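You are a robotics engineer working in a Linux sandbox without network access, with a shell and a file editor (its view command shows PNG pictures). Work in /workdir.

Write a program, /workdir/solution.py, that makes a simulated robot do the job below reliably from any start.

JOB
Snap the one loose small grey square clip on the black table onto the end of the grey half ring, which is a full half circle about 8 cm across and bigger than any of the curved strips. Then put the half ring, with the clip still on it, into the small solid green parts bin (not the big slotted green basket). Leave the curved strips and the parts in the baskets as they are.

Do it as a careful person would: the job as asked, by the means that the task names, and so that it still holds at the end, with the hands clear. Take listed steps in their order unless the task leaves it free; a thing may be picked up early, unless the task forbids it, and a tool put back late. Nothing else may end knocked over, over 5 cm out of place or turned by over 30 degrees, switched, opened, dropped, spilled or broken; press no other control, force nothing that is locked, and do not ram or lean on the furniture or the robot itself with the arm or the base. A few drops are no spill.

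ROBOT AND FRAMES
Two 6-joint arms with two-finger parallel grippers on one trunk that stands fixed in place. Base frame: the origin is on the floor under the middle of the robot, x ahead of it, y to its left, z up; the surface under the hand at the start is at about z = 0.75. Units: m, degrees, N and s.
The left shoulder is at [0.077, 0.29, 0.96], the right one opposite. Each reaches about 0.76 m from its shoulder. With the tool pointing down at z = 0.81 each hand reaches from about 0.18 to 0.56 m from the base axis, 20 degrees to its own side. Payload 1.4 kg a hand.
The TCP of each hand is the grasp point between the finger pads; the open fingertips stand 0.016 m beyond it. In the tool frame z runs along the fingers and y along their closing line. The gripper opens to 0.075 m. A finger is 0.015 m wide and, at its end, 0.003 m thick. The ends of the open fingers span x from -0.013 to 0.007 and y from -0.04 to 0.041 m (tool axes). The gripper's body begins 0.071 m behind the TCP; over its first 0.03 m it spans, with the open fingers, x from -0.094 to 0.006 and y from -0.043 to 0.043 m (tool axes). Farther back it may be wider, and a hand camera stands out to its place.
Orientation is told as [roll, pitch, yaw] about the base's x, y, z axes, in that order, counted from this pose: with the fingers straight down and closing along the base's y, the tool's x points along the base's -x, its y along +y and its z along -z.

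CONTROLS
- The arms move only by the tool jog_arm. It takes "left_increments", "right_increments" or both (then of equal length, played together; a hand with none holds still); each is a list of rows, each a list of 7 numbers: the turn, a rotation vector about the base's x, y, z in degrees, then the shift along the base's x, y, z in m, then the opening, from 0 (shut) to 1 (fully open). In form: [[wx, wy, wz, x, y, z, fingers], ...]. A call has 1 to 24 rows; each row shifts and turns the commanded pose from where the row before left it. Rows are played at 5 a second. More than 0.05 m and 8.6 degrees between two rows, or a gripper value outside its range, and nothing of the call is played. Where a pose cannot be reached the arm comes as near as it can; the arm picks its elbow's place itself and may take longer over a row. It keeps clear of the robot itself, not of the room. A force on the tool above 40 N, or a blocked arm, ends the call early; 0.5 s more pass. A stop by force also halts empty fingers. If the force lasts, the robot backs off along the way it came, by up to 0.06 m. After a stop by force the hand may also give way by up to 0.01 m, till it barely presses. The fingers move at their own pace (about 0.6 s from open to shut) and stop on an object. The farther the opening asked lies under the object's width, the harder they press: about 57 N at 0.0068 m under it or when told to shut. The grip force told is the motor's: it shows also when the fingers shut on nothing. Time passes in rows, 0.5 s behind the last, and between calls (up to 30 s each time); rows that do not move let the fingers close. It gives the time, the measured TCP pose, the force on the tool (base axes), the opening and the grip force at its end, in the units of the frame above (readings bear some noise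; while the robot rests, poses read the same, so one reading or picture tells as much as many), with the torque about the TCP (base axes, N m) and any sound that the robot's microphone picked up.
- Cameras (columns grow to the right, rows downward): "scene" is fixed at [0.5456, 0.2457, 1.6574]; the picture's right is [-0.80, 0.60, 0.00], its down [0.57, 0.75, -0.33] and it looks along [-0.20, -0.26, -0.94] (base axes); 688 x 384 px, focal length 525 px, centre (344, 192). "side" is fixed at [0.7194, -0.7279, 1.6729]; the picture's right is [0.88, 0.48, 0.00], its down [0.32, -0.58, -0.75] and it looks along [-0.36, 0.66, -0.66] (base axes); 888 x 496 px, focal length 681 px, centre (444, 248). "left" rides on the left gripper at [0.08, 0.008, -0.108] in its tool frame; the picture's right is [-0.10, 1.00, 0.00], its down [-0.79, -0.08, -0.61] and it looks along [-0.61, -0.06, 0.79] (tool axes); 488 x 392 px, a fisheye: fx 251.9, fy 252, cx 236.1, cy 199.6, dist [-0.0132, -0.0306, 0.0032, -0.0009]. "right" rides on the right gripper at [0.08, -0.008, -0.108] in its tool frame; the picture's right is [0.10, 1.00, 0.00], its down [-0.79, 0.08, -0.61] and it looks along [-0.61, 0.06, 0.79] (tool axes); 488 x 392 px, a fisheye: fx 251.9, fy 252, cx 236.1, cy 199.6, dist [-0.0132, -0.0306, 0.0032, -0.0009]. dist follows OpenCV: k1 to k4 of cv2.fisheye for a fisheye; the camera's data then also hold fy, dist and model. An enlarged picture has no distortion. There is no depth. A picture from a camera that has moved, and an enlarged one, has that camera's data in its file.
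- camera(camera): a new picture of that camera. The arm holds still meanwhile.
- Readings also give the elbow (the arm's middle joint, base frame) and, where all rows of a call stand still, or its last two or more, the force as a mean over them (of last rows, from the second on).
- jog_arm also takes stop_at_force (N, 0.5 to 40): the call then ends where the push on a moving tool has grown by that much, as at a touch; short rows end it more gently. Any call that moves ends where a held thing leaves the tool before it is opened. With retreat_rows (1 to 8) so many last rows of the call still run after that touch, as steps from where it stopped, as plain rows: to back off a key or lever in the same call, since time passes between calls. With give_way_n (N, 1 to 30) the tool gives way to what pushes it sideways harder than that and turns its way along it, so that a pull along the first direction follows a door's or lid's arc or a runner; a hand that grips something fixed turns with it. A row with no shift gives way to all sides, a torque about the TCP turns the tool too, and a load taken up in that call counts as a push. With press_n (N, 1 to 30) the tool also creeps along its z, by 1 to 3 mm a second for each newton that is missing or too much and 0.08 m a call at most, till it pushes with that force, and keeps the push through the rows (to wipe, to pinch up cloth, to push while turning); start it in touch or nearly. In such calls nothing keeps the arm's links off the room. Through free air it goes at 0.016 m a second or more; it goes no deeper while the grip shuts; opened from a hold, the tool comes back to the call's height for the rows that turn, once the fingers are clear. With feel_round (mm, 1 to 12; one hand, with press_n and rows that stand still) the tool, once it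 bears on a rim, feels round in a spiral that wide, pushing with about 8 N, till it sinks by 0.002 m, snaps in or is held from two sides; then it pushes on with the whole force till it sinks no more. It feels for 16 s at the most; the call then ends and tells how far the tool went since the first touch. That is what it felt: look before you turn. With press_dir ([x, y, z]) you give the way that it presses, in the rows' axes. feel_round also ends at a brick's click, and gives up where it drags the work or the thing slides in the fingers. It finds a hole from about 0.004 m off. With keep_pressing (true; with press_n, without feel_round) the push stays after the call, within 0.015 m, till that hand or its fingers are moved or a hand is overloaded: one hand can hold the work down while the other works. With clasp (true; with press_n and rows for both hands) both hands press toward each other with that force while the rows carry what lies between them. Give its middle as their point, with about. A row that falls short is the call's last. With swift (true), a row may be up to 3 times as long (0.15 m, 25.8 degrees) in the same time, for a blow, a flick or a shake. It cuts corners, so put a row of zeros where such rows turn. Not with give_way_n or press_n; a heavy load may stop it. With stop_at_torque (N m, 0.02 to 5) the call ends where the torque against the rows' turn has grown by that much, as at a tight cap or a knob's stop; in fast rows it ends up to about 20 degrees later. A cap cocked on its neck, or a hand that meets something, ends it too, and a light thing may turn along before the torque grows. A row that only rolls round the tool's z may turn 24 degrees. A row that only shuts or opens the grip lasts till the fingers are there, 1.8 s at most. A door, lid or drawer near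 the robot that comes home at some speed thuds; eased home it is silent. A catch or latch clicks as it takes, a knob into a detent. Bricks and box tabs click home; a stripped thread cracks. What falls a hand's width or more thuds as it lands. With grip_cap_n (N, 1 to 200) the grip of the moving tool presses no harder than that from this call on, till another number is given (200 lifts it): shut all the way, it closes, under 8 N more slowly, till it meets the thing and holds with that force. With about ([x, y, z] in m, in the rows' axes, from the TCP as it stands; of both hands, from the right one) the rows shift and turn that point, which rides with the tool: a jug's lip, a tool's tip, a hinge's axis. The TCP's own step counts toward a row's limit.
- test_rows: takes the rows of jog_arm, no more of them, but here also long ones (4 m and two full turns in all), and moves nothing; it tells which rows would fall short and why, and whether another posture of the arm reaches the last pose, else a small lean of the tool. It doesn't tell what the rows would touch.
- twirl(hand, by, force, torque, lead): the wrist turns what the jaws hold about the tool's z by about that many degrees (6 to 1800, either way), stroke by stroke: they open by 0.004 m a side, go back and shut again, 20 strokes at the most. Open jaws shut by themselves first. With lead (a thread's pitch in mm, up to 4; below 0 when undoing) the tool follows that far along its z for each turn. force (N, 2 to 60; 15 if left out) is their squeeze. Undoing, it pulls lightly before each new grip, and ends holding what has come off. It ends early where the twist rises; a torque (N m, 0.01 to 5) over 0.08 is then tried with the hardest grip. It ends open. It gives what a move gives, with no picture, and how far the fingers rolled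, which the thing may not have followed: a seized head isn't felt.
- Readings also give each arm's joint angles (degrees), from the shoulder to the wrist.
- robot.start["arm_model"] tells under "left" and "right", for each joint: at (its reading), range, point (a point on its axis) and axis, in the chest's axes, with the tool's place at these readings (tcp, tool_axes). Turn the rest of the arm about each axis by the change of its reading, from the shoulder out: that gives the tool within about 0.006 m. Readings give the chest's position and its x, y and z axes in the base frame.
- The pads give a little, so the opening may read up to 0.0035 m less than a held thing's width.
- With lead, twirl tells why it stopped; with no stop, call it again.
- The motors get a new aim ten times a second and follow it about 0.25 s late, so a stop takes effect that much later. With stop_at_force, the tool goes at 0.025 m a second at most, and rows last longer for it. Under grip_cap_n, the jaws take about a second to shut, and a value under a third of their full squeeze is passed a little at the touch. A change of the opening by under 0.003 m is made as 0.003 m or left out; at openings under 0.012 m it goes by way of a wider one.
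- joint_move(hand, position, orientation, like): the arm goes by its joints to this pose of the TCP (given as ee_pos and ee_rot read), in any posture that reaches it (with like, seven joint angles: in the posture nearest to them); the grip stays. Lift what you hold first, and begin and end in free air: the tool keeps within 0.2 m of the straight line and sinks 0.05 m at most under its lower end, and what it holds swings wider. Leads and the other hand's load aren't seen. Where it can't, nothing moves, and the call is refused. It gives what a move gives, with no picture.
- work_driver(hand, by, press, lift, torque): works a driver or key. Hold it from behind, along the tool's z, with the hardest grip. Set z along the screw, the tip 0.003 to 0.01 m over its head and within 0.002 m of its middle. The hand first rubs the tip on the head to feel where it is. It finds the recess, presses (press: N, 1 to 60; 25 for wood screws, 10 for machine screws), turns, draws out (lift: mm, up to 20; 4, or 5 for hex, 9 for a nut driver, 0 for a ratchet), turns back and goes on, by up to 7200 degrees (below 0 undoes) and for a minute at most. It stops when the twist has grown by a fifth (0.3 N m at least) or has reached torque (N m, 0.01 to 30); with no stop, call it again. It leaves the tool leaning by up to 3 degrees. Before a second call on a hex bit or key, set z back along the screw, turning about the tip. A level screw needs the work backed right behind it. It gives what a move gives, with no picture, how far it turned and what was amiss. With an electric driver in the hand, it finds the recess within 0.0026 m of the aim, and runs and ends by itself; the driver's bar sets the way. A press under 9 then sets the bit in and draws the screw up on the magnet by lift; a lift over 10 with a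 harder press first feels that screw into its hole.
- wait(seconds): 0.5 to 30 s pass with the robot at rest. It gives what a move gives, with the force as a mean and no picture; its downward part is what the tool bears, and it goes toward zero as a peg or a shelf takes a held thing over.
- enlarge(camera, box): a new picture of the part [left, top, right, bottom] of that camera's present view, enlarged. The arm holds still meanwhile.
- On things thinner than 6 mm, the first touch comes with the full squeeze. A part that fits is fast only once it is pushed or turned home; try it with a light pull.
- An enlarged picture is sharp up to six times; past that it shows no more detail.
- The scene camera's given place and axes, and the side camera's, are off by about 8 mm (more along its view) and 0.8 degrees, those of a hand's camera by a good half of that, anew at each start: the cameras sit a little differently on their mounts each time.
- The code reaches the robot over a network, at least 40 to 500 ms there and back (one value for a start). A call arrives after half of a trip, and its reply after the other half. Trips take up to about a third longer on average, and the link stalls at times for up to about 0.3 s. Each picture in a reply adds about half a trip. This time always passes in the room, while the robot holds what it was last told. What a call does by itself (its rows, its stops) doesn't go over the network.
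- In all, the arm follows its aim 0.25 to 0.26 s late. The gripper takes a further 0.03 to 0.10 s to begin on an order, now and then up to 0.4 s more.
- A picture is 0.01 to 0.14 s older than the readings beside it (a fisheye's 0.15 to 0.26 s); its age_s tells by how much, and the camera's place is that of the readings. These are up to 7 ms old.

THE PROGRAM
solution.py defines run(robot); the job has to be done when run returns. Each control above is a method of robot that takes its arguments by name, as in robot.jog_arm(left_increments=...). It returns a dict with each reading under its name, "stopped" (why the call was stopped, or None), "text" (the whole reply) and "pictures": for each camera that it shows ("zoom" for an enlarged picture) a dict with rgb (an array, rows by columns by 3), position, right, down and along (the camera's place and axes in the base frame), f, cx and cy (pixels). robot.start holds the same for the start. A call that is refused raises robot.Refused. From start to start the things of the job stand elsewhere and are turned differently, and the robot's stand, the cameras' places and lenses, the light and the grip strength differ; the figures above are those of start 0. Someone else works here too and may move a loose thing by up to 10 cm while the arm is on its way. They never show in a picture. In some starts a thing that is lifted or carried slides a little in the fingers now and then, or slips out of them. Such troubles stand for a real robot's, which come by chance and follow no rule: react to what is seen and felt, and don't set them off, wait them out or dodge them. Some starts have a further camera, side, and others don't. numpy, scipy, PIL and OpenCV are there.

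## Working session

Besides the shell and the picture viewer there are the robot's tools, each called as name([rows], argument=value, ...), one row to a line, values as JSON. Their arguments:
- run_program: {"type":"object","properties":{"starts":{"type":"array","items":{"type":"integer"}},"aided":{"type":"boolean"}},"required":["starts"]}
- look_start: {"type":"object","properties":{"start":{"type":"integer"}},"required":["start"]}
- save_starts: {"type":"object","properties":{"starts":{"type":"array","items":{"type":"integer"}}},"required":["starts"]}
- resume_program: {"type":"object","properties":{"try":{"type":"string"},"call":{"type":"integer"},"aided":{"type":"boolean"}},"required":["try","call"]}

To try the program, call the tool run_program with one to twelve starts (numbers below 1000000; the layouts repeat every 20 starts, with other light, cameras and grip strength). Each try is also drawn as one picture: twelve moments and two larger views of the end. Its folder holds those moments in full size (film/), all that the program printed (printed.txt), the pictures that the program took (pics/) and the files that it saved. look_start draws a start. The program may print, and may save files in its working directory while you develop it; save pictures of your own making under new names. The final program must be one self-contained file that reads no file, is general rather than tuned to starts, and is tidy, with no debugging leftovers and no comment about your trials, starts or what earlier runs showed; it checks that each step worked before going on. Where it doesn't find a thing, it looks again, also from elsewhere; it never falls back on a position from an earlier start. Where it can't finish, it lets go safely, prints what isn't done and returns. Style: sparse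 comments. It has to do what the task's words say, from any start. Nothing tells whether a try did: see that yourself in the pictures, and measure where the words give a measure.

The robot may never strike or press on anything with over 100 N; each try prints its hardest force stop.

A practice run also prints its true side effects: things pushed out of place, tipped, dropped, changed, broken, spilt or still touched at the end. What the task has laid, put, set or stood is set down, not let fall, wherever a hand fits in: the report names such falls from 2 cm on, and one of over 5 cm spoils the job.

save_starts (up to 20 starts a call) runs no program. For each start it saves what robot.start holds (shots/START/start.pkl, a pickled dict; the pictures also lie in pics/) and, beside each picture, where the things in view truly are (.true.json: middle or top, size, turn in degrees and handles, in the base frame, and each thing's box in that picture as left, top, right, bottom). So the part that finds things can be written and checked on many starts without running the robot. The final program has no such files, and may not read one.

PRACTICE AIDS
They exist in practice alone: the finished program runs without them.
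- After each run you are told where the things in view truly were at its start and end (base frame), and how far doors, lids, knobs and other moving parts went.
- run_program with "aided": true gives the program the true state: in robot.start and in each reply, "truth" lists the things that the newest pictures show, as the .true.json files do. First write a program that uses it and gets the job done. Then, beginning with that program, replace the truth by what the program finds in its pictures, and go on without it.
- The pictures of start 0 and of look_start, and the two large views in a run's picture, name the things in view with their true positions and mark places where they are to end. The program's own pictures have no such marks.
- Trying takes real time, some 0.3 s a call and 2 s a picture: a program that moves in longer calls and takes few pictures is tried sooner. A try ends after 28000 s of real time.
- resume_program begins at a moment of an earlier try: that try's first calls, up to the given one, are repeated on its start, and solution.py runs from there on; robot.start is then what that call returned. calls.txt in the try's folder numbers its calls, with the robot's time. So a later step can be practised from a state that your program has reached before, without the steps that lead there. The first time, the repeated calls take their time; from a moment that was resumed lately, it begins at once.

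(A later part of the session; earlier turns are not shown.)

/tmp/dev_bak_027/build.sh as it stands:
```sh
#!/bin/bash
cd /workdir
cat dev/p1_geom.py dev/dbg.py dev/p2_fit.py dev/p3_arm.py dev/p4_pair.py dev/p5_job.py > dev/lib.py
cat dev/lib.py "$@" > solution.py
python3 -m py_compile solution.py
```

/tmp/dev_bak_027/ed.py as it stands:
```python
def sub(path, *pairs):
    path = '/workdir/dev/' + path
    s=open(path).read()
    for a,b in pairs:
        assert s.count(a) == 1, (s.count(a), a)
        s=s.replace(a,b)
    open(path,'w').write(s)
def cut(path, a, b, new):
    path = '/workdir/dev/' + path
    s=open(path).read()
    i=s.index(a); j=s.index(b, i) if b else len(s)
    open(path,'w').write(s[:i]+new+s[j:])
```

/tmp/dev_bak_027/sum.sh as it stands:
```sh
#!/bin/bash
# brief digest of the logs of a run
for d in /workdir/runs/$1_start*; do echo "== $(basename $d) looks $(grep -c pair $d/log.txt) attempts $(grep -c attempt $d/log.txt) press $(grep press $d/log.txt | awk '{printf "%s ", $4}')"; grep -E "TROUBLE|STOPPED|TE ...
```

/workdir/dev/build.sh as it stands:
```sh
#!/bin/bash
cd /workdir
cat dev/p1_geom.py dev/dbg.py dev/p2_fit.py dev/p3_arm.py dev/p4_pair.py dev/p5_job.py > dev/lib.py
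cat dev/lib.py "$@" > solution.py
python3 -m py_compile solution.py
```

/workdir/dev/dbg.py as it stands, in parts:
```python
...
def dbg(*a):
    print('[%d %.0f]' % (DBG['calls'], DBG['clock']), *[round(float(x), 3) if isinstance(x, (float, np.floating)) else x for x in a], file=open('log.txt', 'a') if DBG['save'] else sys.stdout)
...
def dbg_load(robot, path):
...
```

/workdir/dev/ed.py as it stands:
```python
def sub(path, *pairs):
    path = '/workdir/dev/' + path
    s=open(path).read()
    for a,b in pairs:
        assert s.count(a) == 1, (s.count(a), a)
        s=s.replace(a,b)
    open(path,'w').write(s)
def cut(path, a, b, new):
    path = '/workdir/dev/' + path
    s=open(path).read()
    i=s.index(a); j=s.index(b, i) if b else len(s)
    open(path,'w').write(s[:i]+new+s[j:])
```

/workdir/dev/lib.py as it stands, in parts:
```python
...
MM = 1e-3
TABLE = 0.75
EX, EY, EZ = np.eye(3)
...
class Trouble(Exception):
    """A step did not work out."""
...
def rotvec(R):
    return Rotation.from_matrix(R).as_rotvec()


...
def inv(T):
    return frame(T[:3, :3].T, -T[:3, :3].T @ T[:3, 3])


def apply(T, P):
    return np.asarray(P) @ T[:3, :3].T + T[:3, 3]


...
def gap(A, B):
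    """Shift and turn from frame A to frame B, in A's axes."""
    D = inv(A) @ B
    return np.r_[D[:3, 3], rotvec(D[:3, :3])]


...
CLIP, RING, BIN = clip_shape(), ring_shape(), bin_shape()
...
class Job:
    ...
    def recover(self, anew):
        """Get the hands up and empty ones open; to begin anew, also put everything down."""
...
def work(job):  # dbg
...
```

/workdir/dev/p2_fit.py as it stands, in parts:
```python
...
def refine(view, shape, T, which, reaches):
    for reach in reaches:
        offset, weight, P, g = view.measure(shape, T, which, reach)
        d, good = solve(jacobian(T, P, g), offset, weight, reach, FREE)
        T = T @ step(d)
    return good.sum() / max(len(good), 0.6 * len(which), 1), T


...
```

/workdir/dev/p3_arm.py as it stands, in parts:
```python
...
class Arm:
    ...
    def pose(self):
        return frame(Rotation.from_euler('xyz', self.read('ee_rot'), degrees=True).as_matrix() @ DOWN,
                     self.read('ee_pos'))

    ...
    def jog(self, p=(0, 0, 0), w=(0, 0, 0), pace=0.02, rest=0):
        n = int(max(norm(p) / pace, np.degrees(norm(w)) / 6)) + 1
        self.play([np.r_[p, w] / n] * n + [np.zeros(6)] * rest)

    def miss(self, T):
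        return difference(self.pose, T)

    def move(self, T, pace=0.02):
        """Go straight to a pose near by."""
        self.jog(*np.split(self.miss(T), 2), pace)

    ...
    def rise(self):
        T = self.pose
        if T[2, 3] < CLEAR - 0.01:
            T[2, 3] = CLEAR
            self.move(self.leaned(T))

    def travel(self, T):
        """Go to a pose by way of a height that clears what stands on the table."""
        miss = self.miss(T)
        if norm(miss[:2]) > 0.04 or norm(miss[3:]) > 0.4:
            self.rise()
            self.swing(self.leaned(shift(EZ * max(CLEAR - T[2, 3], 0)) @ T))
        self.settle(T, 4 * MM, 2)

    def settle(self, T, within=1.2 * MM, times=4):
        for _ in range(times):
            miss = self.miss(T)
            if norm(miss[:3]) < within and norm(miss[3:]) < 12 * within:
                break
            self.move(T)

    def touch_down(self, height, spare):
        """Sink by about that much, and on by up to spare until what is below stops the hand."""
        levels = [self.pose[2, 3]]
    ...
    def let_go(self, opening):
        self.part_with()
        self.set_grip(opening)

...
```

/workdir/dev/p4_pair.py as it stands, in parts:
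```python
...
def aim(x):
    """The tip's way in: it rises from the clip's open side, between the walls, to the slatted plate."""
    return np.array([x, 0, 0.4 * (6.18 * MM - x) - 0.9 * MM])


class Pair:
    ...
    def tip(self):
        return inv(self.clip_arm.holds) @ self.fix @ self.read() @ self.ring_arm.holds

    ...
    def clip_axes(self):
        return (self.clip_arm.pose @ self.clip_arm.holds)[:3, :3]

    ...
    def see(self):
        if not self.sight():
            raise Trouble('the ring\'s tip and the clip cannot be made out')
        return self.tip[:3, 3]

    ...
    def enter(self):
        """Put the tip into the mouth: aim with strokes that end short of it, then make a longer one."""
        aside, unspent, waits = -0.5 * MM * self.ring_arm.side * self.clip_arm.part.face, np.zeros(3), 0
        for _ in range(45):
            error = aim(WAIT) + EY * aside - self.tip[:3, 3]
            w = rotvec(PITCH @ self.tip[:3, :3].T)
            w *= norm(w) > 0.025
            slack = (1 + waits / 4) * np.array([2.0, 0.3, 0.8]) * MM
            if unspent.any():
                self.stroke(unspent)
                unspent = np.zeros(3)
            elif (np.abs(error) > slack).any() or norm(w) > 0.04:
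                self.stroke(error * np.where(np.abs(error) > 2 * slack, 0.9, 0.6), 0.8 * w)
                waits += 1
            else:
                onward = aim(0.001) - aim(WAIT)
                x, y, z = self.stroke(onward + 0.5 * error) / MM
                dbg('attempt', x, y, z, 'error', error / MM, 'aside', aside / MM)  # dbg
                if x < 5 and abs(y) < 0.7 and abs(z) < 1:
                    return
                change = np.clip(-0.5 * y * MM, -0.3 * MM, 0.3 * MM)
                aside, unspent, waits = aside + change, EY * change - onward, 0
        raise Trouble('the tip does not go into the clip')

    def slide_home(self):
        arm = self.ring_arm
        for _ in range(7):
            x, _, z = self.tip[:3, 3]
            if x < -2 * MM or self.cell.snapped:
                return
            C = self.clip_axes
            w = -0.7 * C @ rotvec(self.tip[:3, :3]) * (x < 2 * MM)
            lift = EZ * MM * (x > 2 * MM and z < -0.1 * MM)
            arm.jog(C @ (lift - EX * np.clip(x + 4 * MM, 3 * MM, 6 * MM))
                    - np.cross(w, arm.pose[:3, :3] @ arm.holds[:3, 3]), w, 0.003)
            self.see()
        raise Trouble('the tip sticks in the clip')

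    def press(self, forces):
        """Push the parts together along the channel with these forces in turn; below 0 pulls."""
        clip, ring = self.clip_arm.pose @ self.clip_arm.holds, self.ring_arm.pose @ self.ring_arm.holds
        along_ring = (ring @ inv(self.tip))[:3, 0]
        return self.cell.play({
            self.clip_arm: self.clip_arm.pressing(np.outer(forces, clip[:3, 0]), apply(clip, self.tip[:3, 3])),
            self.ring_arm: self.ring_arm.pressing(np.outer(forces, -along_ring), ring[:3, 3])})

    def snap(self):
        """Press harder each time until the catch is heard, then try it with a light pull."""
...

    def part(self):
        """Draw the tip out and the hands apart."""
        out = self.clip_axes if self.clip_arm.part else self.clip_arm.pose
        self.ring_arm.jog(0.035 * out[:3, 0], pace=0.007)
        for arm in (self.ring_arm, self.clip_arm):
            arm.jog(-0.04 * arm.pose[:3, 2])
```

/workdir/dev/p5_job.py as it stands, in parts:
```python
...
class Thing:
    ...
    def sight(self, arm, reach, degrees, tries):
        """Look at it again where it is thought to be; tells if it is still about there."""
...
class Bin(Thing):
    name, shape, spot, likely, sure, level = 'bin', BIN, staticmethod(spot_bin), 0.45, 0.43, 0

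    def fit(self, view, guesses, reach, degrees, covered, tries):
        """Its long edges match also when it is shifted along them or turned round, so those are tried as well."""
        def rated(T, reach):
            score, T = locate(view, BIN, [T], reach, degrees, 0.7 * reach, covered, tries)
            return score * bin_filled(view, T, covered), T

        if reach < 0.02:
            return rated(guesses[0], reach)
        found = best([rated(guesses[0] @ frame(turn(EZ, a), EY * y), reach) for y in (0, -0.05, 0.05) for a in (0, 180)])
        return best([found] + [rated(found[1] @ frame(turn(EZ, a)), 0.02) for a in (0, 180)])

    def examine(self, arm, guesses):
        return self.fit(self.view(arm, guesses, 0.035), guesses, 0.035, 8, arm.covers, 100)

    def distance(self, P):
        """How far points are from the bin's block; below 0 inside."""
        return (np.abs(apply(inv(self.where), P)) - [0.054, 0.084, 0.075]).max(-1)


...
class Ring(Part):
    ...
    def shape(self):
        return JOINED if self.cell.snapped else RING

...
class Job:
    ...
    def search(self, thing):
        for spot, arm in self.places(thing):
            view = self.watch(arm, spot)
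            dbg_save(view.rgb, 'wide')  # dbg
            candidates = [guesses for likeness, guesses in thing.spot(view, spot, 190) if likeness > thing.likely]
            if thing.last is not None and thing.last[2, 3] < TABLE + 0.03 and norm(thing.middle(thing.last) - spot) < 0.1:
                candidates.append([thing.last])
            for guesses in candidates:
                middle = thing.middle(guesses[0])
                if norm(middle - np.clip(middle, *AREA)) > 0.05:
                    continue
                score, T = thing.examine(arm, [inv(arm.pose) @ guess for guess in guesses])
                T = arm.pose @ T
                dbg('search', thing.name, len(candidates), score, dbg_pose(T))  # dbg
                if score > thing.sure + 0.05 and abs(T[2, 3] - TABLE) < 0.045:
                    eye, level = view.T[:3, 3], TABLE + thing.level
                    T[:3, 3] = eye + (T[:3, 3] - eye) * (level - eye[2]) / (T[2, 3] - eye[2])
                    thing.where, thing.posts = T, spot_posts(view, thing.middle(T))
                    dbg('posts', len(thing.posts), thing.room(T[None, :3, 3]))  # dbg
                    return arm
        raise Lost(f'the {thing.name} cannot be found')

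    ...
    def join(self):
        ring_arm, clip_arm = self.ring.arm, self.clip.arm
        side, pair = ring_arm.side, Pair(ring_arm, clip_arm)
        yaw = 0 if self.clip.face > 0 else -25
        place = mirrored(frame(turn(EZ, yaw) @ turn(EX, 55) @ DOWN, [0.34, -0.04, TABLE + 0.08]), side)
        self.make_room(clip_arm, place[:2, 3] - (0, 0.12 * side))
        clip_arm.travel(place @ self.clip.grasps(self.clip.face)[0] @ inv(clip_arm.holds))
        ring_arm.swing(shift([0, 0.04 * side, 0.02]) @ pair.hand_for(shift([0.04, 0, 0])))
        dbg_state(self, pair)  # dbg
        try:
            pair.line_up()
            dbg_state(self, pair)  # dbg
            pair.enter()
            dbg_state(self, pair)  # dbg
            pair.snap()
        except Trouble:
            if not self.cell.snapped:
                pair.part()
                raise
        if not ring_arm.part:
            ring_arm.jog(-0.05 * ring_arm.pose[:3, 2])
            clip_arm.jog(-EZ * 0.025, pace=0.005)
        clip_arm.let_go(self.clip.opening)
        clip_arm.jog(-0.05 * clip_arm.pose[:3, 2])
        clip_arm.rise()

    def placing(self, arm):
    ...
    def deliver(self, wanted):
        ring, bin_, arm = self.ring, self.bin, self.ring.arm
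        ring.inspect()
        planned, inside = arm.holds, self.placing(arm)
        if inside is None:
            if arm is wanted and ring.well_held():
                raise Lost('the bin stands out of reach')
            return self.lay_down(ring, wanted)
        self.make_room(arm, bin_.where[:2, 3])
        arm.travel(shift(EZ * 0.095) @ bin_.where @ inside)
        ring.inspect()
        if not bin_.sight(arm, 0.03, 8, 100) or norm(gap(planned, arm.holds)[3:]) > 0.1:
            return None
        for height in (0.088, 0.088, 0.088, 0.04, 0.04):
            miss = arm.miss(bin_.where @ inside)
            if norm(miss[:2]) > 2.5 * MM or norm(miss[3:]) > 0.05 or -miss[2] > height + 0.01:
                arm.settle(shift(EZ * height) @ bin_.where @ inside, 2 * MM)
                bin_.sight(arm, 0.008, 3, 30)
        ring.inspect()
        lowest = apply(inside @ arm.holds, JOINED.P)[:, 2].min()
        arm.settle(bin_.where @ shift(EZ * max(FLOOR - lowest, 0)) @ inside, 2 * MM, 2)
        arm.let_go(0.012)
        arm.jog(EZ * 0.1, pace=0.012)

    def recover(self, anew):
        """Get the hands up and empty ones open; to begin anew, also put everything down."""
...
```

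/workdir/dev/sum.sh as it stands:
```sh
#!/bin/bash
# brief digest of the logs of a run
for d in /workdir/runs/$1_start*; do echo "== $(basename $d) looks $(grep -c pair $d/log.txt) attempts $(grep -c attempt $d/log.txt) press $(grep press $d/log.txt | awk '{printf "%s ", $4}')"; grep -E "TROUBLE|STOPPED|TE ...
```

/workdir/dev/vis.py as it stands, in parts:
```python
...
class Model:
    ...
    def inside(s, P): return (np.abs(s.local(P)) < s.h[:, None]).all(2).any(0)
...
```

```bash
cd /workdir/dev; python3 - <<'E'
from ed import *
sub('p2_fit.py',("max(len(good), 0.6 * len(which), 1), T","max(len(good), 0.6 * len(which), 0.3 * len(shape.P)), T"))
sub('p5_job.py',
("if score > thing.sure + 0.05 and abs(T[2, 3] - TABLE) < 0.045:","if score > thing.sure + 0.05 and abs(T[2, 3] - TABLE) < 0.045 and abs(T[2, :3] @ thing.up) > 0.8:"),
("""name, shape, spot, likely, sure, level = 'bin', BIN, staticmethod(spot_bin), 0.45, 0.43, 0
""","""name, shape, spot, likely, sure, level = 'bin', BIN, staticmethod(spot_bin), 0.45, 0.43, 0
    up = EZ
"""),
("""        clip_arm.jog(-0.05 * clip_arm.pose[:3, 2])
        clip_arm.rise()
""","""        clip_arm.back_off()
"""),
("            ring_arm.jog(-0.05 * ring_arm.pose[:3, 2])\n","            ring_arm.back_off()\n"),
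("""                bin_.sight(arm, 0.008, 3, 30)
""","""                bin_.sight(arm, 0.008, 3, 30)
                dbg('over', gap(bin_.where @ inside, arm.pose)[3:] * 57.3, apply(inv(bin_.where), arm.pose[:3, 3]) / MM - inside[:3, 3] / MM)  # dbg
"""),
("""        arm.let_go(0.012)
        arm.jog(EZ * 0.1, pace=0.012)
""","""        arm.let_go(0.012)
        arm.jog(EZ * 0.1, pace=0.012)
        dbg('out', apply(inv(bin_.where), arm.pose[:3, 3]) / MM - inside[:3, 3] / MM)  # dbg
"""),
)
sub('p3_arm.py',("""    def travel(self, T):""","""    def back_off(self):
        self.jog(-0.08 * self.pose[:3, 2], pace=0.012)

    def travel(self, T):"""),
("""                break
            self.move(T)
""","""                break
            self.move(T)
            if T[1, 3] > 0.13 and self.part: dbg('settle', self.miss(T)[:3] / MM)  # dbg
"""))
sub('p4_pair.py',("0.4 * (6.18 * MM - x) - 0.9 * MM","0.5 * (6.18 * MM - x) - 0.9 * MM"),
("if x < 5 and abs(y) < 0.7 and abs(z) < 1:","if x < 5 and abs(y) < 0.7 and -1.5 < z < 1:"))
cut('p4_pair.py',"    def slide_home(self):","    def press(self",'''    def slide_home(self):
        """Slide the tip in along the slatted plate; where it butts against the other plate, ease off and lift it."""
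        arm, push = self.ring_arm, 2 * MM
        for _ in range(12):
            x, _, z = self.tip[:3, 3]
            if x < -2 * MM or self.cell.snapped:
                return
            if x > 6.5 * MM or push > 0.025:
                break
            C, outside = self.clip_axes, x > 2 * MM
            if outside and (z < -0.3 * MM or push > 9 * MM):
                ahead, lift = -max(push, 0), 2.5 * MM
            else:
                ahead, lift = np.clip(x + 4 * MM, 3 * MM, 6 * MM), 1.5 * MM * outside
            w = -0.7 * C @ rotvec(self.tip[:3, :3]) * (not outside)
            arm.jog(C @ [-ahead, 0, lift] - np.cross(w, arm.pose[:3, :3] @ arm.holds[:3, 3]), w, 0.003)
            push += ahead - max(x - self.see()[0], 0)
            dbg('slide', ahead / MM, lift / MM, 'push', push / MM)  # dbg
        raise Trouble('the tip sticks in the clip')

''')
cut('p4_pair.py',"    def part(self):",None,'''    def part(self):
        """Draw the tip out, which first only eases the soft joints, then take the hands apart."""
        for _ in range(8):
            if not (self.ring_arm.part and self.clip_arm.part) or self.tip[0, 3] > 0.03:
                break
            self.ring_arm.jog(0.02 * self.clip_axes[:, 0], pace=0.005)
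        self.ring_arm.back_off()
        self.clip_arm.back_off()
''')
E
cat > r.py <<'E'


def run(robot):
    job, pair = dbg_load(robot, '030_start17/state109.pkl')
    pair.scores = np.array([0.66,0.89,0.7,0.79])
    pair.snap()
E
./build.sh dev/r.py; ls ../runs/030_start16/state*
```

```text
../runs/030_start16/state108.pkl
../runs/030_start16/state117.pkl
../runs/030_start16/state205.pkl
../runs/030_start16/state59.pkl
../runs/030_start16/state85.pkl
../runs/030_start16/state90.pkl
```

resume_program(try="runs/030_start17", call=109)

```text
start 17: the program ran to its end; ended at 150 s after 18 calls; force stops 0; side effects: half ring is still touched; clip is still touched; picture: runs/032_start17/film.png
truly, at the start (base frame, m): half ring middle [0.402, -0.075, 0.754], turned -103.0 degrees; green spare bin middle [0.536, 0.187, 0.787], turned 30.0 degrees; grey clip middle [0.377, -0.22, 0.752], turned -90.0 degrees; counter key middle [0.429, -0.34, 0.808], slid to -0.0 (shut 0.0, open 0.006); tally counter middle [0.425, -0.34, 0.773], turned -90.0 degrees; reset knob middle [0.427, -0.369, 0.78], turned to -0.0 degrees (shut 0.0, open 360.0)
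truly, at the end (base frame, m): half ring middle [0.322, -0.001, 0.805], turned -91.0 degrees; green spare bin middle [0.536, 0.187, 0.787], turned 30.0 degrees; grey clip middle [0.34, -0.029, 0.823], turned -90.0 degrees; counter key middle [0.429, -0.34, 0.808], slid to -0.0 (shut 0.0, open 0.006); tally counter middle [0.425, -0.34, 0.773], turned -90.0 degrees; reset knob middle [0.427, -0.369, 0.78], turned to -0.0 degrees (shut 0.0, open 360.0); curved strip middle [0.682, -0.009, 0.751], turned -147.0 degrees; short curved strip middle [0.722, 0.068, 0.756], turned 145.0 degrees; short curved strip middle [0.729, 0.033, 0.754], turned 159.0 degrees; long curved strip middle [0.737, 0.009, 0.767], turned 125.0 degrees; curved strip middle [0.744, -0.046, 0.76], turned 150.0 degrees; short curved strip middle [0.748, -0.078, 0.751], turned 18.0 degrees; curved strip middle [0.727, 0.096, 0.76], turned 69.0 degrees; short curved strip middle [0.751, 0.002, 0.764], turned -99.0 degrees; curved strip middle [0.753, 0.02, 0.756], turned -138.0 degrees; small screwdriver middle [0.666, -0.285, 0.757], turned -140.0 degrees
truly, parts that move: counter key slides from 0 (shut) to 6 (open) mm: -0 at the start, -0 to -0 on the way, -0 at the end; reset knob turns from 0 (shut) to 360 (open) degrees: -0 at the start, -0 to -0 on the way, -0 at the end; parts scale tare button slides from 0 (shut) to 2 (open) mm: -0 at the start, -0 to -0 on the way, -0 at the end
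```

```bash
cd /workdir; cut -c1-150 runs/032_start17/log.txt; cd dev; cat > r.py <<'E'


def run(robot):
    job, pair = dbg_load(robot, '030_start16/state117.pkl')
    pair.scores = np.array([0.73,0.93,0.6,0.63])
    pair.snap()
E
./build.sh dev/r.py
```

```text
[113 137] pair [0.69 0.91 0.71 0.8 ] X [ 2.89  0.01 -0.63] mm [0.15 1.96 0.23] deg 
[113 137] slide -2.0 2.5 push -0.557
[116 138] pair [0.67 0.91 0.7  0.79] X [ 2.4  -0.36  0.36] mm [-0.08  1.8   0.18] deg 
[116 138] slide 0.0 2.5 push -1.041
[119 141] pair [0.66 0.89 0.69 0.81] X [ 1.98 -0.02  0.33] mm [-0.87  1.22 -0.36] deg 
[119 141] slide 6.0 1.5 push 4.539
[122 142] pair [0.64 0.9  0.72 0.83] X [-1.75  0.02  0.38] mm [-0.79  0.8  -0.29] deg 
[122 142] slide 5.982 0.0 push 6.788
[125 144] pair [0.65 0.81 0.67 0.82] X [-4.06  0.02  0.32] mm [-0.3   0.2  -0.25] deg 
[125 144] slide 3.0 0.0 push 7.478
[126 148] TEXT heard: snap
[126 148] press 16 True
```

resume_program(try="runs/030_start16", call=117)

```text
start 16: the program ran to its end; ended at 181 s after 15 calls; force stops 0; side effects: half ring is still touched; clip is still touched; picture: runs/033_start16/film.png
truly, at the start (base frame, m): half ring middle [0.402, -0.025, 0.754], turned -103.0 degrees; green spare bin middle [0.55, 0.247, 0.787], turned 106.0 degrees; parts scale tare button middle [0.414, -0.523, 0.769], slid to -0.0 (shut 0.0, open 0.002); counter key middle [0.429, -0.29, 0.808], slid to -0.0 (shut 0.0, open 0.006); reset knob middle [0.427, -0.319, 0.78], turned to -0.0 degrees (shut 0.0, open 360.0); tally counter middle [0.425, -0.29, 0.773], turned -90.0 degrees; parts scale middle [0.5, -0.468, 0.759], turned -90.0 degrees; grey clip middle [0.377, -0.17, 0.752], turned -90.0 degrees
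truly, at the end (base frame, m): half ring middle [0.315, 0.003, 0.807], turned -83.0 degrees; green spare bin middle [0.55, 0.247, 0.787], turned 106.0 degrees; grey clip middle [0.332, -0.025, 0.826], turned -83.0 degrees; counter key middle [0.429, -0.29, 0.808], slid to -0.0 (shut 0.0, open 0.006); tally counter middle [0.425, -0.29, 0.773], turned -90.0 degrees; reset knob middle [0.427, -0.319, 0.78], turned to -0.0 degrees (shut 0.0, open 360.0); curved strip middle [0.682, 0.041, 0.751], turned -147.0 degrees; small screwdriver middle [0.666, -0.235, 0.757], turned -140.0 degrees; curved strip middle [0.744, 0.004, 0.76], turned 150.0 degrees; short curved strip middle [0.748, -0.028, 0.751], turned 18.0 degrees; short curved strip middle [0.729, 0.083, 0.754], turned 159.0 degrees; short curved strip middle [0.745, 0.025, 0.756], turned -32.0 degrees; long curved strip middle [0.737, 0.059, 0.767], turned 125.0 degrees; short curved strip middle [0.743, 0.043, 0.756], turned -37.0 degrees; short curved strip middle [0.722, 0.118, 0.756], turned 145.0 degrees; short curved strip middle [0.754, 0.013, 0.761], turned -109.0 degrees
truly, parts that move: parts scale tare button slides from 0 (shut) to 2 (open) mm: -0 at the start, -0 to -0 on the way, -0 at the end; counter key slides from 0 (shut) to 6 (open) mm: -0 at the start, -0 to -0 on the way, -0 at the end; reset knob turns from 0 (shut) to 360 (open) degrees: -0 at the start, -0 to -0 on the way, -0 at the end
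```

```bash
cd /workdir; cut -c1-150 runs/033_start16/log.txt; cd dev; cat > r.py <<'E'


def run(robot):
    job, pair = dbg_load(robot, '030_start17/state109.pkl')
    pair.scores = np.array([0.66,0.89,0.7,0.79])
    pair.see()
    pair.part()
    job.recover(False)
    work(job)
E
./build.sh dev/r.py
```

```text
[121 167] pair [0.73 0.96 0.63 0.66] X [ 3.15 -0.21 -0.66] mm [-1.13  1.59  0.2 ] deg 
[121 167] slide -2.0 2.5 push -0.092
[124 169] pair [0.72 0.79 0.59 0.64] X [ 3.58 -0.28 -0.02] mm [-0.89  2.21  0.09] deg 
[124 169] slide 0.0 2.5 push -0.092
[127 172] pair [0.73 0.86 0.55 0.65] X [ 1.83 -0.02  0.17] mm [-1.64  0.97 -0.42] deg 
[127 172] slide 6.0 1.5 push 4.154
[130 174] pair [0.7  0.87 0.59 0.7 ] X [-4.07 -0.06  0.22] mm [-1.32  0.32 -0.02] deg 
[130 174] slide 5.829 0.0 push 4.085
[131 179] TEXT heard: snap
[131 179] press 16 True
```

resume_program(try="runs/030_start17", call=130)

```text
start 17: the program ran to its end; ended at 251 s after 83 calls; force stops 0; side effects: none; picture: runs/034_start17/film.png
truly, at the start (base frame, m): half ring middle [0.402, -0.075, 0.754], turned -103.0 degrees; green spare bin middle [0.536, 0.187, 0.787], turned 30.0 degrees; grey clip middle [0.377, -0.22, 0.752], turned -90.0 degrees; counter key middle [0.429, -0.34, 0.808], slid to -0.0 (shut 0.0, open 0.006); tally counter middle [0.425, -0.34, 0.773], turned -90.0 degrees; reset knob middle [0.427, -0.369, 0.78], turned to -0.0 degrees (shut 0.0, open 360.0)
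truly, at the end (base frame, m): half ring middle [0.527, 0.191, 0.759], turned 34.0 degrees; green spare bin middle [0.537, 0.187, 0.787], turned 30.0 degrees; counter key middle [0.429, -0.34, 0.808], slid to -0.0 (shut 0.0, open 0.006); tally counter middle [0.425, -0.34, 0.773], turned -90.0 degrees; reset knob middle [0.427, -0.369, 0.78], turned to -0.0 degrees (shut 0.0, open 360.0); grey clip middle [0.563, 0.202, 0.762], turned 28.0 degrees; parts scale middle [0.5, -0.518, 0.759], turned -90.0 degrees; parts scale tare button middle [0.414, -0.573, 0.769], slid to -0.0 (shut 0.0, open 0.002); small screwdriver middle [0.666, -0.285, 0.757], turned -140.0 degrees
truly, parts that move: counter key slides from 0 (shut) to 6 (open) mm: -0 at the start, -0 to -0 on the way, -0 at the end; reset knob turns from 0 (shut) to 360 (open) degrees: -0 at the start, -0 to -0 on the way, -0 at the end; parts scale tare button slides from 0 (shut) to 2 (open) mm: -0 at the start, -0 to -0 on the way, -0 at the end
Done: the half ring lies in the bin with the clip on its end.
```

```bash
cd /workdir; cut -c1-170 runs/034_start17/log.txt
```

```text
[112 151] pair [0.68 0.81 0.68 0.76] X [ 3.08 -0.03 -0.4 ] mm [-2.15 -2.88 -5.26] deg 
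[116 157] CLEAR ['left'] 7 hands 33@0 (33..76) table 44 bin 168 [array([ 0.26, -0.  ,  0.82])] [array([0.27, 0.04, 0.89])]
[124 171] held ring 0.806 [0.05 1.18 0.19] mm [ 0.08  0.17 -1.34] deg
[124 171] CLEAR ['left'] 3 hands 26@2 (34..26) table 35 bin 185 [array([0.26, 0.04, 0.84])] [array([ 0.26, -0.01,  0.83])]
[127 174] held clip 0.618 [-0.16  0.01 -0.27] mm [-0.43  0.25  0.13] deg
[128 174] held ring 0.775 [ 0.    0.09 -0.03] mm [-0.02 -0.04 -0.07] deg
[130 174] pair [0.64 0.94 0.49 0.78] X [30.67  2.73 13.57] mm [4.96 3.07 2.7 ] deg SLID [3.23 0.07]
[135 181] pair [0.7  0.91 0.72 0.76] X [23.67  1.28 -9.54] mm [-3.83  2.11 -0.7 ] deg SLID [3.92 0.33]
[138 182] pair [0.68 0.95 0.7  0.72] X [14.13 -0.29 -5.65] mm [-0.42  1.66 -0.06] deg 
[141 186] pair [0.69 0.95 0.73 0.77] X [10.01 -0.37 -3.65] mm [-0.05  1.88  0.08] deg 
[144 189] pair [0.66 0.9  0.72 0.78] X [11.04 -0.88 -2.3 ] mm [-0.04  1.88  0.08] deg 
[147 192] pair [0.65 0.93 0.69 0.76] X [ 2.54 -0.38  0.28] mm [-0.29  1.49 -0.12] deg 
[147 192] attempt 2.539 -0.379 0.283 error [-2.04  0.38 -0.01] aside -0.5
[150 194] pair [0.63 0.93 0.68 0.79] X [-3.36 -0.31  0.68] mm [-0.34  1.78 -0.26] deg 
[150 194] slide 6.0 1.5 push 2.104
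[151 198] TEXT heard: snap
[151 198] press 16 True
[153 202] CLEAR ['right'] 7 hands 11@0 (11..73) table 61 bin 176 [array([ 0.34, -0.04,  0.83])] [array([ 0.34, -0.1 ,  0.87])]
[155 204] held ring 0.723 [0.07 0.82 0.12] mm [-0.33  0.15 -0.55] deg
[155 204] placing 11.746 [530.15 168.14 776.36] mm [-2.75 -6.91 21.52] deg
[158 211] settle [-0.37  0.25 -1.88]
[159 211] held ring 0.769 [-0.07  0.07 -0.05] mm [-0.15 -0.14  0.08] deg
[160 211] sight bin 0.747 [ 5.09 -2.69 -5.21] mm [ 1.26 -0.22  0.33] deg
[161 215] settle [ 1.66 -1.55  2.46]
[162 216] settle [-0.74 -0.15 -0.34]
[163 216] sight bin 0.591 [-1.46  0.44  3.29] mm [-3.26 -0.86 -1.77] deg
[163 216] over [-3.37  1.58 -1.76] [ 2.1  -5.25 84.13]
[164 218] settle [ 2.6   1.25 12.67]
[165 219] settle [-2.3  -0.75 -2.23]
[166 220] settle [-0.1  -0.45 -2.13]
[167 221] settle [-0.2  -0.25 -0.93]
[168 221] sight bin 0.632 [-0.31 -0.06 -0.47] mm [-0.04 -0.06 -0.01] deg
[168 221] over [ 0.05 -0.12 -0.03] [-0.2  -2.94 89.34]
[168 221] CLEAR ['left'] 3 hands 220@2 (227..220) table 43 bin -27 [array([0.53, 0.17, 0.86])] [array([0.53, 0.17, 0.81])]
[169 222] settle [ -2.57  -0.18 -10.59]
[170 223] settle [1.53 0.02 2.71]
[171 224] settle [1.33 0.42 2.31]
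[172 225] settle [0.33 0.42 2.91]
[173 225] sight bin 0.684 [ 2.48 -0.11  1.03] mm [ 0.67  1.05 -0.02] deg
[173 225] over [ 0.4  -1.07  0.05] [-4.47 -0.65 35.97]
[174 226] settle [ 0.15  0.56 -3.98]
[175 227] settle [-1.85  0.46 -1.68]
[176 228] settle [-0.35  0.06  1.02]
[177 228] sight bin 0.68 [ 2.01  2.12 -1.65] mm [-1.61 -1.41 -1.03] deg
[177 228] over [-1.51  1.44 -1.13] [-0.82 -5.34 40.33]
[178 228] held ring 0.749 [-0.02  0.21 -0.04] mm [-0.19 -0.06 -0.2 ] deg
[179 231] settle [ 0.35  0.97 -2.75]
[180 232] settle [ 0.55  1.27 -2.75]
[181 234] CLEAR ['left'] 9 hands 225@1 (225..240) table 18 bin -52 [array([0.54, 0.17, 0.77])] [array([0.54, 0.17, 0.87])]
[182 236] out [-1.52 -0.14 84.05]
[185 238] clip on 0.683
[185 238] search ring 3 0.692 [555.59 207.65 758.32] mm [-64.37  74.94 -75.73] deg
[185 238] posts 281 0.124
[189 242] search bin 3 0.814 [531.56 185.16 744.83] mm [-0.56  1.83 32.91] deg
[189 242] posts 98 0.145
[189 242] in bin [36.35  3.06  4.7 ] mm [-42.05  96.46 -99.05] deg [0.82 1.22 3.09]
```

```bash
cd /workdir/dev; python3 - <<'E'
from ed import *
sub('p3_arm.py',("            if T[1, 3] > 0.13 and self.part: dbg('settle', self.miss(T)[:3] / MM)  # dbg\n",""))
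E
./build.sh
```

```text
(no output)
```

run_program(starts=[20,21,22,23,24,25,26,27,28,31])

```text
start 20: the program ran to its end; ended at 167 s after 150 calls; force stops 0; side effects: none; picture: runs/035_start20/film.png
truly, at the start (base frame, m): half ring middle [0.402, -0.025, 0.754], turned -103.0 degrees; green spare bin middle [0.527, 0.166, 0.787], turned -178.0 degrees; grey clip middle [0.377, -0.17, 0.752], turned -90.0 degrees; counter key middle [0.429, -0.29, 0.808], slid to -0.0 (shut 0.0, open 0.006); tally counter middle [0.425, -0.29, 0.773], turned -90.0 degrees; reset knob middle [0.427, -0.319, 0.78], turned to -0.0 degrees (shut 0.0, open 360.0)
truly, at the end (base frame, m): half ring middle [0.519, 0.155, 0.759], turned 113.0 degrees; green spare bin middle [0.527, 0.166, 0.787], turned -178.0 degrees; counter key middle [0.429, -0.29, 0.808], slid to -0.0 (shut 0.0, open 0.006); tally counter middle [0.425, -0.29, 0.773], turned -90.0 degrees; reset knob middle [0.427, -0.319, 0.78], turned to -0.0 degrees (shut 0.0, open 360.0); grey clip middle [0.515, 0.193, 0.762], turned 100.0 degrees; parts scale tare button middle [0.414, -0.523, 0.769], slid to -0.0 (shut 0.0, open 0.002); parts scale middle [0.5, -0.468, 0.759], turned -90.0 degrees; small screwdriver middle [0.666, -0.235, 0.757], turned -140.0 degrees
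truly, parts that move: counter key slides from 0 (shut) to 6 (open) mm: -0 at the start, -0 to -0 on the way, -0 at the end; reset knob turns from 0 (shut) to 360 (open) degrees: -0 at the start, -0 to -0 on the way, -0 at the end; parts scale tare button slides from 0 (shut) to 2 (open) mm: -0 at the start, -0 to -0 on the way, -0 at the end
Done: the half ring lies in the bin with the clip on its end.

start 21: the program ran to its end; ended at 196 s after 140 calls; force stops 0; side effects: none; picture: runs/035_start21/film.png
truly, at the start (base frame, m): half ring middle [0.402, 0.025, 0.754], turned -103.0 degrees; green spare bin middle [0.489, 0.311, 0.787], turned 112.0 degrees; grey clip middle [0.377, -0.12, 0.752], turned -90.0 degrees; counter key middle [0.429, -0.24, 0.808], slid to -0.0 (shut 0.0, open 0.006); tally counter middle [0.425, -0.24, 0.773], turned -90.0 degrees; reset knob middle [0.427, -0.269, 0.78], turned to -0.0 degrees (shut 0.0, open 360.0)
truly, at the end (base frame, m): half ring middle [0.465, 0.308, 0.759], turned 108.0 degrees; green spare bin middle [0.489, 0.311, 0.787], turned 112.0 degrees; counter key middle [0.429, -0.24, 0.808], slid to -0.0 (shut 0.0, open 0.006); reset knob middle [0.427, -0.269, 0.78], turned to -0.0 degrees (shut 0.0, open 360.0); tally counter middle [0.425, -0.24, 0.773], turned -90.0 degrees; grey clip middle [0.464, 0.346, 0.762], turned 102.0 degrees; parts scale tare button middle [0.414, -0.473, 0.769], slid to -0.0 (shut 0.0, open 0.002); parts scale middle [0.5, -0.418, 0.759], turned -90.0 degrees; small screwdriver middle [0.666, -0.185, 0.757], turned -140.0 degrees
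truly, parts that move: counter key slides from 0 (shut) to 6 (open) mm: -0 at the start, -0 to -0 on the way, -0 at the end; reset knob turns from 0 (shut) to 360 (open) degrees: -0 at the start, -0 to -0 on the way, -0 at the end; parts scale tare button slides from 0 (shut) to 2 (open) mm: -0 at the start, -0 to -0 on the way, -0 at the end
Trying again: the ring slipped out of the fingers.
Done: the half ring lies in the bin with the clip on its end.

start 22: the program ran to its end; ended at 177 s after 136 calls; force stops 0; side effects: none; picture: runs/035_start22/film.png
truly, at the start (base frame, m): half ring middle [0.452, 0.025, 0.754], turned -103.0 degrees; green spare bin middle [0.566, 0.245, 0.787], turned -112.0 degrees; grey clip middle [0.427, -0.12, 0.752], turned -90.0 degrees; counter key middle [0.479, -0.24, 0.808], slid to -0.0 (shut 0.0, open 0.006); tally counter middle [0.475, -0.24, 0.773], turned -90.0 degrees; reset knob middle [0.477, -0.269, 0.78], turned to -0.0 degrees (shut 0.0, open 360.0)
truly, at the end (base frame, m): half ring middle [0.557, 0.244, 0.759], turned 49.0 degrees; green spare bin middle [0.566, 0.245, 0.787], turned -112.0 degrees; counter key middle [0.479, -0.24, 0.808], slid to -0.0 (shut 0.0, open 0.006); reset knob middle [0.477, -0.269, 0.78], turned to -0.0 degrees (shut 0.0, open 360.0); tally counter middle [0.475, -0.24, 0.773], turned -90.0 degrees; parts scale tare button middle [0.464, -0.473, 0.769], slid to -0.0 (shut 0.0, open 0.002); grey clip middle [0.589, 0.264, 0.762], turned 44.0 degrees; parts scale middle [0.55, -0.418, 0.759], turned -90.0 degrees
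truly, parts that move: counter key slides from 0 (shut) to 6 (open) mm: -0 at the start, -0 to -0 on the way, -0 at the end; reset knob turns from 0 (shut) to 360 (open) degrees: -0 at the start, -0 to -0 on the way, -0 at the end; parts scale tare button slides from 0 (shut) to 2 (open) mm: -0 at the start, -0 to -0 on the way, -0 at the end
Done: the half ring lies in the bin with the clip on its end.

start 23: the program ran to its end; ended at 198 s after 171 calls; force stops 0; side effects: none; picture: runs/035_start23/film.png
truly, at the start (base frame, m): half ring middle [0.402, -0.025, 0.754], turned -103.0 degrees; green spare bin middle [0.512, 0.147, 0.787], turned -13.0 degrees; grey clip middle [0.377, -0.17, 0.752], turned -90.0 degrees; counter key middle [0.429, -0.29, 0.808], slid to -0.0 (shut 0.0, open 0.006); tally counter middle [0.425, -0.29, 0.773], turned -90.0 degrees; reset knob middle [0.427, -0.319, 0.78], turned to -0.0 degrees (shut 0.0, open 360.0)
truly, at the end (base frame, m): half ring middle [0.504, 0.133, 0.759], turned 100.0 degrees; green spare bin middle [0.512, 0.147, 0.787], turned -13.0 degrees; counter key middle [0.429, -0.29, 0.808], slid to -0.0 (shut 0.0, open 0.006); tally counter middle [0.425, -0.29, 0.773], turned -90.0 degrees; reset knob middle [0.427, -0.319, 0.78], turned to -0.0 degrees (shut 0.0, open 360.0); grey clip middle [0.508, 0.17, 0.762], turned 91.0 degrees; parts scale tare button middle [0.414, -0.523, 0.769], slid to -0.0 (shut 0.0, open 0.002); parts scale middle [0.5, -0.468, 0.759], turned -90.0 degrees; small screwdriver middle [0.666, -0.235, 0.757], turned -140.0 degrees
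truly, parts that move: counter key slides from 0 (shut) to 6 (open) mm: -0 at the start, -0 to -0 on the way, -0 at the end; reset knob turns from 0 (shut) to 360 (open) degrees: -0 at the start, -0 to -0 on the way, -0 at the end; parts scale tare button slides from 0 (shut) to 2 (open) mm: -0 at the start, -0 to -0 on the way, -0 at the end
Done: the half ring lies in the bin with the clip on its end.

start 24: the program ran to its end; ended at 189 s after 149 calls; force stops 0; side effects: none; picture: runs/035_start24/film.png
truly, at the start (base frame, m): half ring middle [0.402, -0.025, 0.754], turned -103.0 degrees; green spare bin middle [0.544, 0.214, 0.787], turned 130.0 degrees; grey clip middle [0.377, -0.17, 0.752], turned -90.0 degrees; counter key middle [0.429, -0.29, 0.808], slid to -0.0 (shut 0.0, open 0.006); tally counter middle [0.425, -0.29, 0.773], turned -90.0 degrees; reset knob middle [0.427, -0.319, 0.78], turned to -0.0 degrees (shut 0.0, open 360.0)
truly, at the end (base frame, m): half ring middle [0.554, 0.23, 0.759], turned -40.0 degrees; green spare bin middle [0.546, 0.213, 0.787], turned 130.0 degrees; counter key middle [0.429, -0.29, 0.808], slid to -0.0 (shut 0.0, open 0.006); tally counter middle [0.425, -0.29, 0.773], turned -90.0 degrees; reset knob middle [0.427, -0.319, 0.78], turned to -0.0 degrees (shut 0.0, open 360.0); grey clip middle [0.575, 0.198, 0.762], turned -46.0 degrees; parts scale tare button middle [0.414, -0.523, 0.769], slid to -0.0 (shut 0.0, open 0.002); parts scale middle [0.5, -0.468, 0.759], turned -90.0 degrees; small screwdriver middle [0.666, -0.235, 0.757], turned -140.0 degrees
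truly, parts that move: counter key slides from 0 (shut) to 6 (open) mm: -0 at the start, -0 to -0 on the way, -0 at the end; reset knob turns from 0 (shut) to 360 (open) degrees: -0 at the start, -0 to -0 on the way, -0 at the end; parts scale tare button slides from 0 (shut) to 2 (open) mm: -0 at the start, -0 to -0 on the way, -0 at the end
Done: the half ring lies in the bin with the clip on its end.

start 25: the program ran to its end; ended at 194 s after 160 calls; force stops 0; side effects: none; picture: runs/035_start25/film.png
truly, at the start (base frame, m): half ring middle [0.402, -0.025, 0.754], turned -103.0 degrees; green spare bin middle [0.575, 0.211, 0.787], turned -93.0 degrees; grey clip middle [0.377, -0.17, 0.752], turned -90.0 degrees; counter key middle [0.429, -0.29, 0.808], slid to -0.0 (shut 0.0, open 0.006); tally counter middle [0.425, -0.29, 0.773], turned -90.0 degrees; reset knob middle [0.427, -0.319, 0.78], turned to -0.0 degrees (shut 0.0, open 360.0)
truly, at the end (base frame, m): half ring middle [0.569, 0.223, 0.759], turned 32.0 degrees; green spare bin middle [0.575, 0.211, 0.787], turned -93.0 degrees; counter key middle [0.429, -0.29, 0.808], slid to -0.0 (shut 0.0, open 0.006); tally counter middle [0.425, -0.29, 0.773], turned -90.0 degrees; reset knob middle [0.427, -0.319, 0.78], turned to -0.0 degrees (shut 0.0, open 360.0); parts scale tare button middle [0.414, -0.523, 0.769], slid to -0.0 (shut 0.0, open 0.002); parts scale middle [0.5, -0.468, 0.759], turned -90.0 degrees; grey clip middle [0.606, 0.233, 0.762], turned 18.0 degrees; small screwdriver middle [0.666, -0.235, 0.757], turned -140.0 degrees
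truly, parts that move: counter key slides from 0 (shut) to 6 (open) mm: -0 at the start, -0 to -0 on the way, -0 at the end; reset knob turns from 0 (shut) to 360 (open) degrees: -0 at the start, -0 to -0 on the way, -0 at the end; parts scale tare button slides from 0 (shut) to 2 (open) mm: -0 at the start, -0 to -0 on the way, -0 at the end
Done: the half ring lies in the bin with the clip on its end.

start 26: the program ran to its end; ended at 210 s after 154 calls; force stops 0; side effects: none; picture: runs/035_start26/film.png
truly, at the start (base frame, m): half ring middle [0.402, -0.025, 0.754], turned -103.0 degrees; green spare bin middle [0.476, 0.268, 0.787], turned -62.0 degrees; parts scale tare button middle [0.414, -0.523, 0.769], slid to -0.0 (shut 0.0, open 0.002); counter key middle [0.429, -0.29, 0.808], slid to -0.0 (shut 0.0, open 0.006); reset knob middle [0.427, -0.319, 0.78], turned to -0.0 degrees (shut 0.0, open 360.0); tally counter middle [0.425, -0.29, 0.773], turned -90.0 degrees; parts scale middle [0.5, -0.468, 0.759], turned -90.0 degrees; grey clip middle [0.377, -0.17, 0.752], turned -90.0 degrees
truly, at the end (base frame, m): half ring middle [0.465, 0.276, 0.759], turned 58.0 degrees; green spare bin middle [0.476, 0.268, 0.787], turned -62.0 degrees; counter key middle [0.429, -0.29, 0.808], slid to -0.0 (shut 0.0, open 0.006); tally counter middle [0.425, -0.29, 0.773], turned -90.0 degrees; reset knob middle [0.427, -0.319, 0.78], turned to -0.0 degrees (shut 0.0, open 360.0); grey clip middle [0.494, 0.302, 0.762], turned 43.0 degrees; parts scale tare button middle [0.414, -0.523, 0.769], slid to -0.0 (shut 0.0, open 0.002); parts scale middle [0.5, -0.468, 0.759], turned -90.0 degrees; small screwdriver middle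 [0.666, -0.235, 0.757], turned -140.0 degrees
truly, parts that move: parts scale tare button slides from 0 (shut) to 2 (open) mm: -0 at the start, -0 to -0 on the way, -0 at the end; counter key slides from 0 (shut) to 6 (open) mm: -0 at the start, -0 to -0 on the way, -0 at the end; reset knob turns from 0 (shut) to 360 (open) degrees: -0 at the start, -0 to -0 on the way, -0 at the end
Done: the half ring lies in the bin with the clip on its end.

start 27: the program ran to its end; ended at 212 s after 162 calls; force stops 0; side effects: none; picture: runs/035_start27/film.png
truly, at the start (base frame, m): half ring middle [0.452, -0.075, 0.754], turned -103.0 degrees; green spare bin middle [0.539, 0.219, 0.787], turned 53.0 degrees; grey clip middle [0.427, -0.22, 0.752], turned -90.0 degrees; counter key middle [0.479, -0.34, 0.808], slid to -0.0 (shut 0.0, open 0.006); tally counter middle [0.475, -0.34, 0.773], turned -90.0 degrees; reset knob middle [0.477, -0.369, 0.78], turned to -0.0 degrees (shut 0.0, open 360.0)
truly, at the end (base frame, m): half ring middle [0.533, 0.218, 0.759], turned 48.0 degrees; green spare bin middle [0.539, 0.219, 0.787], turned 53.0 degrees; counter key middle [0.479, -0.34, 0.808], slid to -0.0 (shut 0.0, open 0.006); tally counter middle [0.475, -0.34, 0.773], turned -90.0 degrees; reset knob middle [0.477, -0.369, 0.78], turned to -0.0 degrees (shut 0.0, open 360.0); grey clip middle [0.566, 0.238, 0.762], turned 35.0 degrees; parts scale tare button middle [0.464, -0.573, 0.769], slid to -0.0 (shut 0.0, open 0.002); parts scale middle [0.55, -0.518, 0.759], turned -90.0 degrees
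truly, parts that move: counter key slides from 0 (shut) to 6 (open) mm: -0 at the start, -0 to -0 on the way, -0 at the end; reset knob turns from 0 (shut) to 360 (open) degrees: -0 at the start, -0 to -0 on the way, -0 at the end; parts scale tare button slides from 0 (shut) to 2 (open) mm: -0 at the start, -0 to -0 on the way, -0 at the end
Done: the half ring lies in the bin with the clip on its end.

start 28: the program ran to its end; ended at 423 s after 351 calls; force stops 0; side effects: none; picture: runs/035_start28/film.png
truly, at the start (base frame, m): half ring middle [0.402, -0.025, 0.754], turned -103.0 degrees; green spare bin middle [0.502, 0.174, 0.787], turned 162.0 degrees; grey clip middle [0.377, -0.17, 0.752], turned -90.0 degrees; counter key middle [0.429, -0.29, 0.808], slid to -0.0 (shut 0.0, open 0.006); tally counter middle [0.425, -0.29, 0.773], turned -90.0 degrees; reset knob middle [0.427, -0.319, 0.78], turned to -0.0 degrees (shut 0.0, open 360.0)
truly, at the end (base frame, m): half ring middle [0.492, 0.181, 0.759], turned 44.0 degrees; green spare bin middle [0.503, 0.174, 0.787], turned 162.0 degrees; counter key middle [0.429, -0.29, 0.808], slid to -0.0 (shut 0.0, open 0.006); tally counter middle [0.425, -0.29, 0.773], turned -90.0 degrees; reset knob middle [0.427, -0.319, 0.78], turned to -0.0 degrees (shut 0.0, open 360.0); grey clip middle [0.474, 0.148, 0.762], turned 62.0 degrees; parts scale tare button middle [0.414, -0.523, 0.769], slid to -0.0 (shut 0.0, open 0.002); parts scale middle [0.5, -0.468, 0.759], turned -90.0 degrees; small screwdriver middle [0.666, -0.235, 0.757], turned -140.0 degrees
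truly, parts that move: counter key slides from 0 (shut) to 6 (open) mm: -0 at the start, -0 to -0 on the way, -0 at the end; reset knob turns from 0 (shut) to 360 (open) degrees: -0 at the start, -0 to -0 on the way, -0 at the end; parts scale tare button slides from 0 (shut) to 2 (open) mm: -0 at the start, -0 to -0 on the way, -0 at the end
Trying again: the ring slipped out of the fingers.
Trying again: the ring slipped out of the fingers.
Trying again: the ring slipped out of the fingers.
Done: the half ring lies in the bin with the clip on its end.

start 31: the program ran to its end; ended at 191 s after 163 calls; force stops 0; side effects: none; picture: runs/035_start31/film.png
truly, at the start (base frame, m): half ring middle [0.402, -0.075, 0.754], turned -103.0 degrees; green spare bin middle [0.548, 0.183, 0.787], turned 67.0 degrees; grey clip middle [0.377, -0.22, 0.752], turned -90.0 degrees; counter key middle [0.429, -0.34, 0.808], slid to -0.0 (shut 0.0, open 0.006); tally counter middle [0.425, -0.34, 0.773], turned -90.0 degrees; reset knob middle [0.427, -0.369, 0.78], turned to -0.0 degrees (shut 0.0, open 360.0)
truly, at the end (base frame, m): half ring middle [0.541, 0.179, 0.759], turned 63.0 degrees; green spare bin middle [0.548, 0.183, 0.787], turned 68.0 degrees; counter key middle [0.429, -0.34, 0.808], slid to -0.0 (shut 0.0, open 0.006); tally counter middle [0.425, -0.34, 0.773], turned -90.0 degrees; reset knob middle [0.427, -0.369, 0.78], turned to -0.0 degrees (shut 0.0, open 360.0); grey clip middle [0.567, 0.206, 0.762], turned 53.0 degrees; parts scale middle [0.5, -0.518, 0.759], turned -90.0 degrees; parts scale tare button middle [0.414, -0.573, 0.769], slid to -0.0 (shut 0.0, open 0.002); small screwdriver middle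 [0.666, -0.285, 0.757], turned -140.0 degrees
truly, parts that move: counter key slides from 0 (shut) to 6 (open) mm: -0 at the start, -0 to -0 on the way, -0 at the end; reset knob turns from 0 (shut) to 360 (open) degrees: -0 at the start, -0 to -0 on the way, -0 at the end; parts scale tare button slides from 0 (shut) to 2 (open) mm: -0 at the start, -0 to -0 on the way, -0 at the end
Done: the half ring lies in the bin with the clip on its end.
```

```bash
cd /workdir; dev/sum.sh 035 140; echo; grep -h CLEAR runs/035*/log.txt | awk '{print $4,$7,$8,$10,$12}' | sort | uniq | awk '{split($2,a,"@"); if (a[1]<30 || ($5<15 && $5>-15)) print}' | head -50
```

```text
== 035_start20 looks 10 attempts 1 press 16 
== 035_start21 looks 13 attempts 2 press 16 
[25 39] TEXT right hand out of reach, approached as far as the arm can: row 1 (row 1: joint 4 at its end (1 is at the shoulder); short by 0.
[127 174] TROUBLE the ring slipped out of the fingers
[128 176] TEXT heard: thud
== 035_start22 looks 6 attempts 1 press 16 
== 035_start23 looks 8 attempts 1 press 16 
== 035_start24 looks 7 attempts 1 press 16 
== 035_start25 looks 9 attempts 1 press 16 
== 035_start26 looks 8 attempts 1 press 16 
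== 035_start27 looks 10 attempts 1 press 16 
== 035_start28 looks 24 attempts 3 press 16 
[132 152] TROUBLE the ring slipped out of the fingers
[284 330] TROUBLE the ring slipped out of the fingers
[338 403] TROUBLE the ring slipped out of the fingers
== 035_start31 looks 8 attempts 1 press 16 

['left'] 25@2 (33..25) 38 136
['left'] 25@2 (34..25) 35 117
['left'] 26@2 (33..26) 35 90
['left'] 26@2 (34..26) 35 148
['left'] 26@2 (34..26) 35 91
['left'] 26@2 (34..26) 36 167
['left'] 26@2 (35..26) 34 117
['left'] 26@2 (35..26) 36 171
['left'] 26@2 (36..26) 36 146
['left'] 3@0 (3..71) 63 14
['left'] 56@0 (56..326) 66 11
['right'] 0@0 (0..63) 62 166
['right'] 16@0 (16..58) 60 257
['right'] 1@0 (1..68) 61 194
['right'] 26@2 (36..26) 34 101
['right'] 2@0 (2..56) 60 117
['right'] 2@0 (2..56) 61 196
['right'] 2@0 (2..66) 60 115
['right'] 2@0 (2..68) 61 195
['right'] 6@0 (6..57) 61 277
['right'] 7@0 (7..67) 60 223
```

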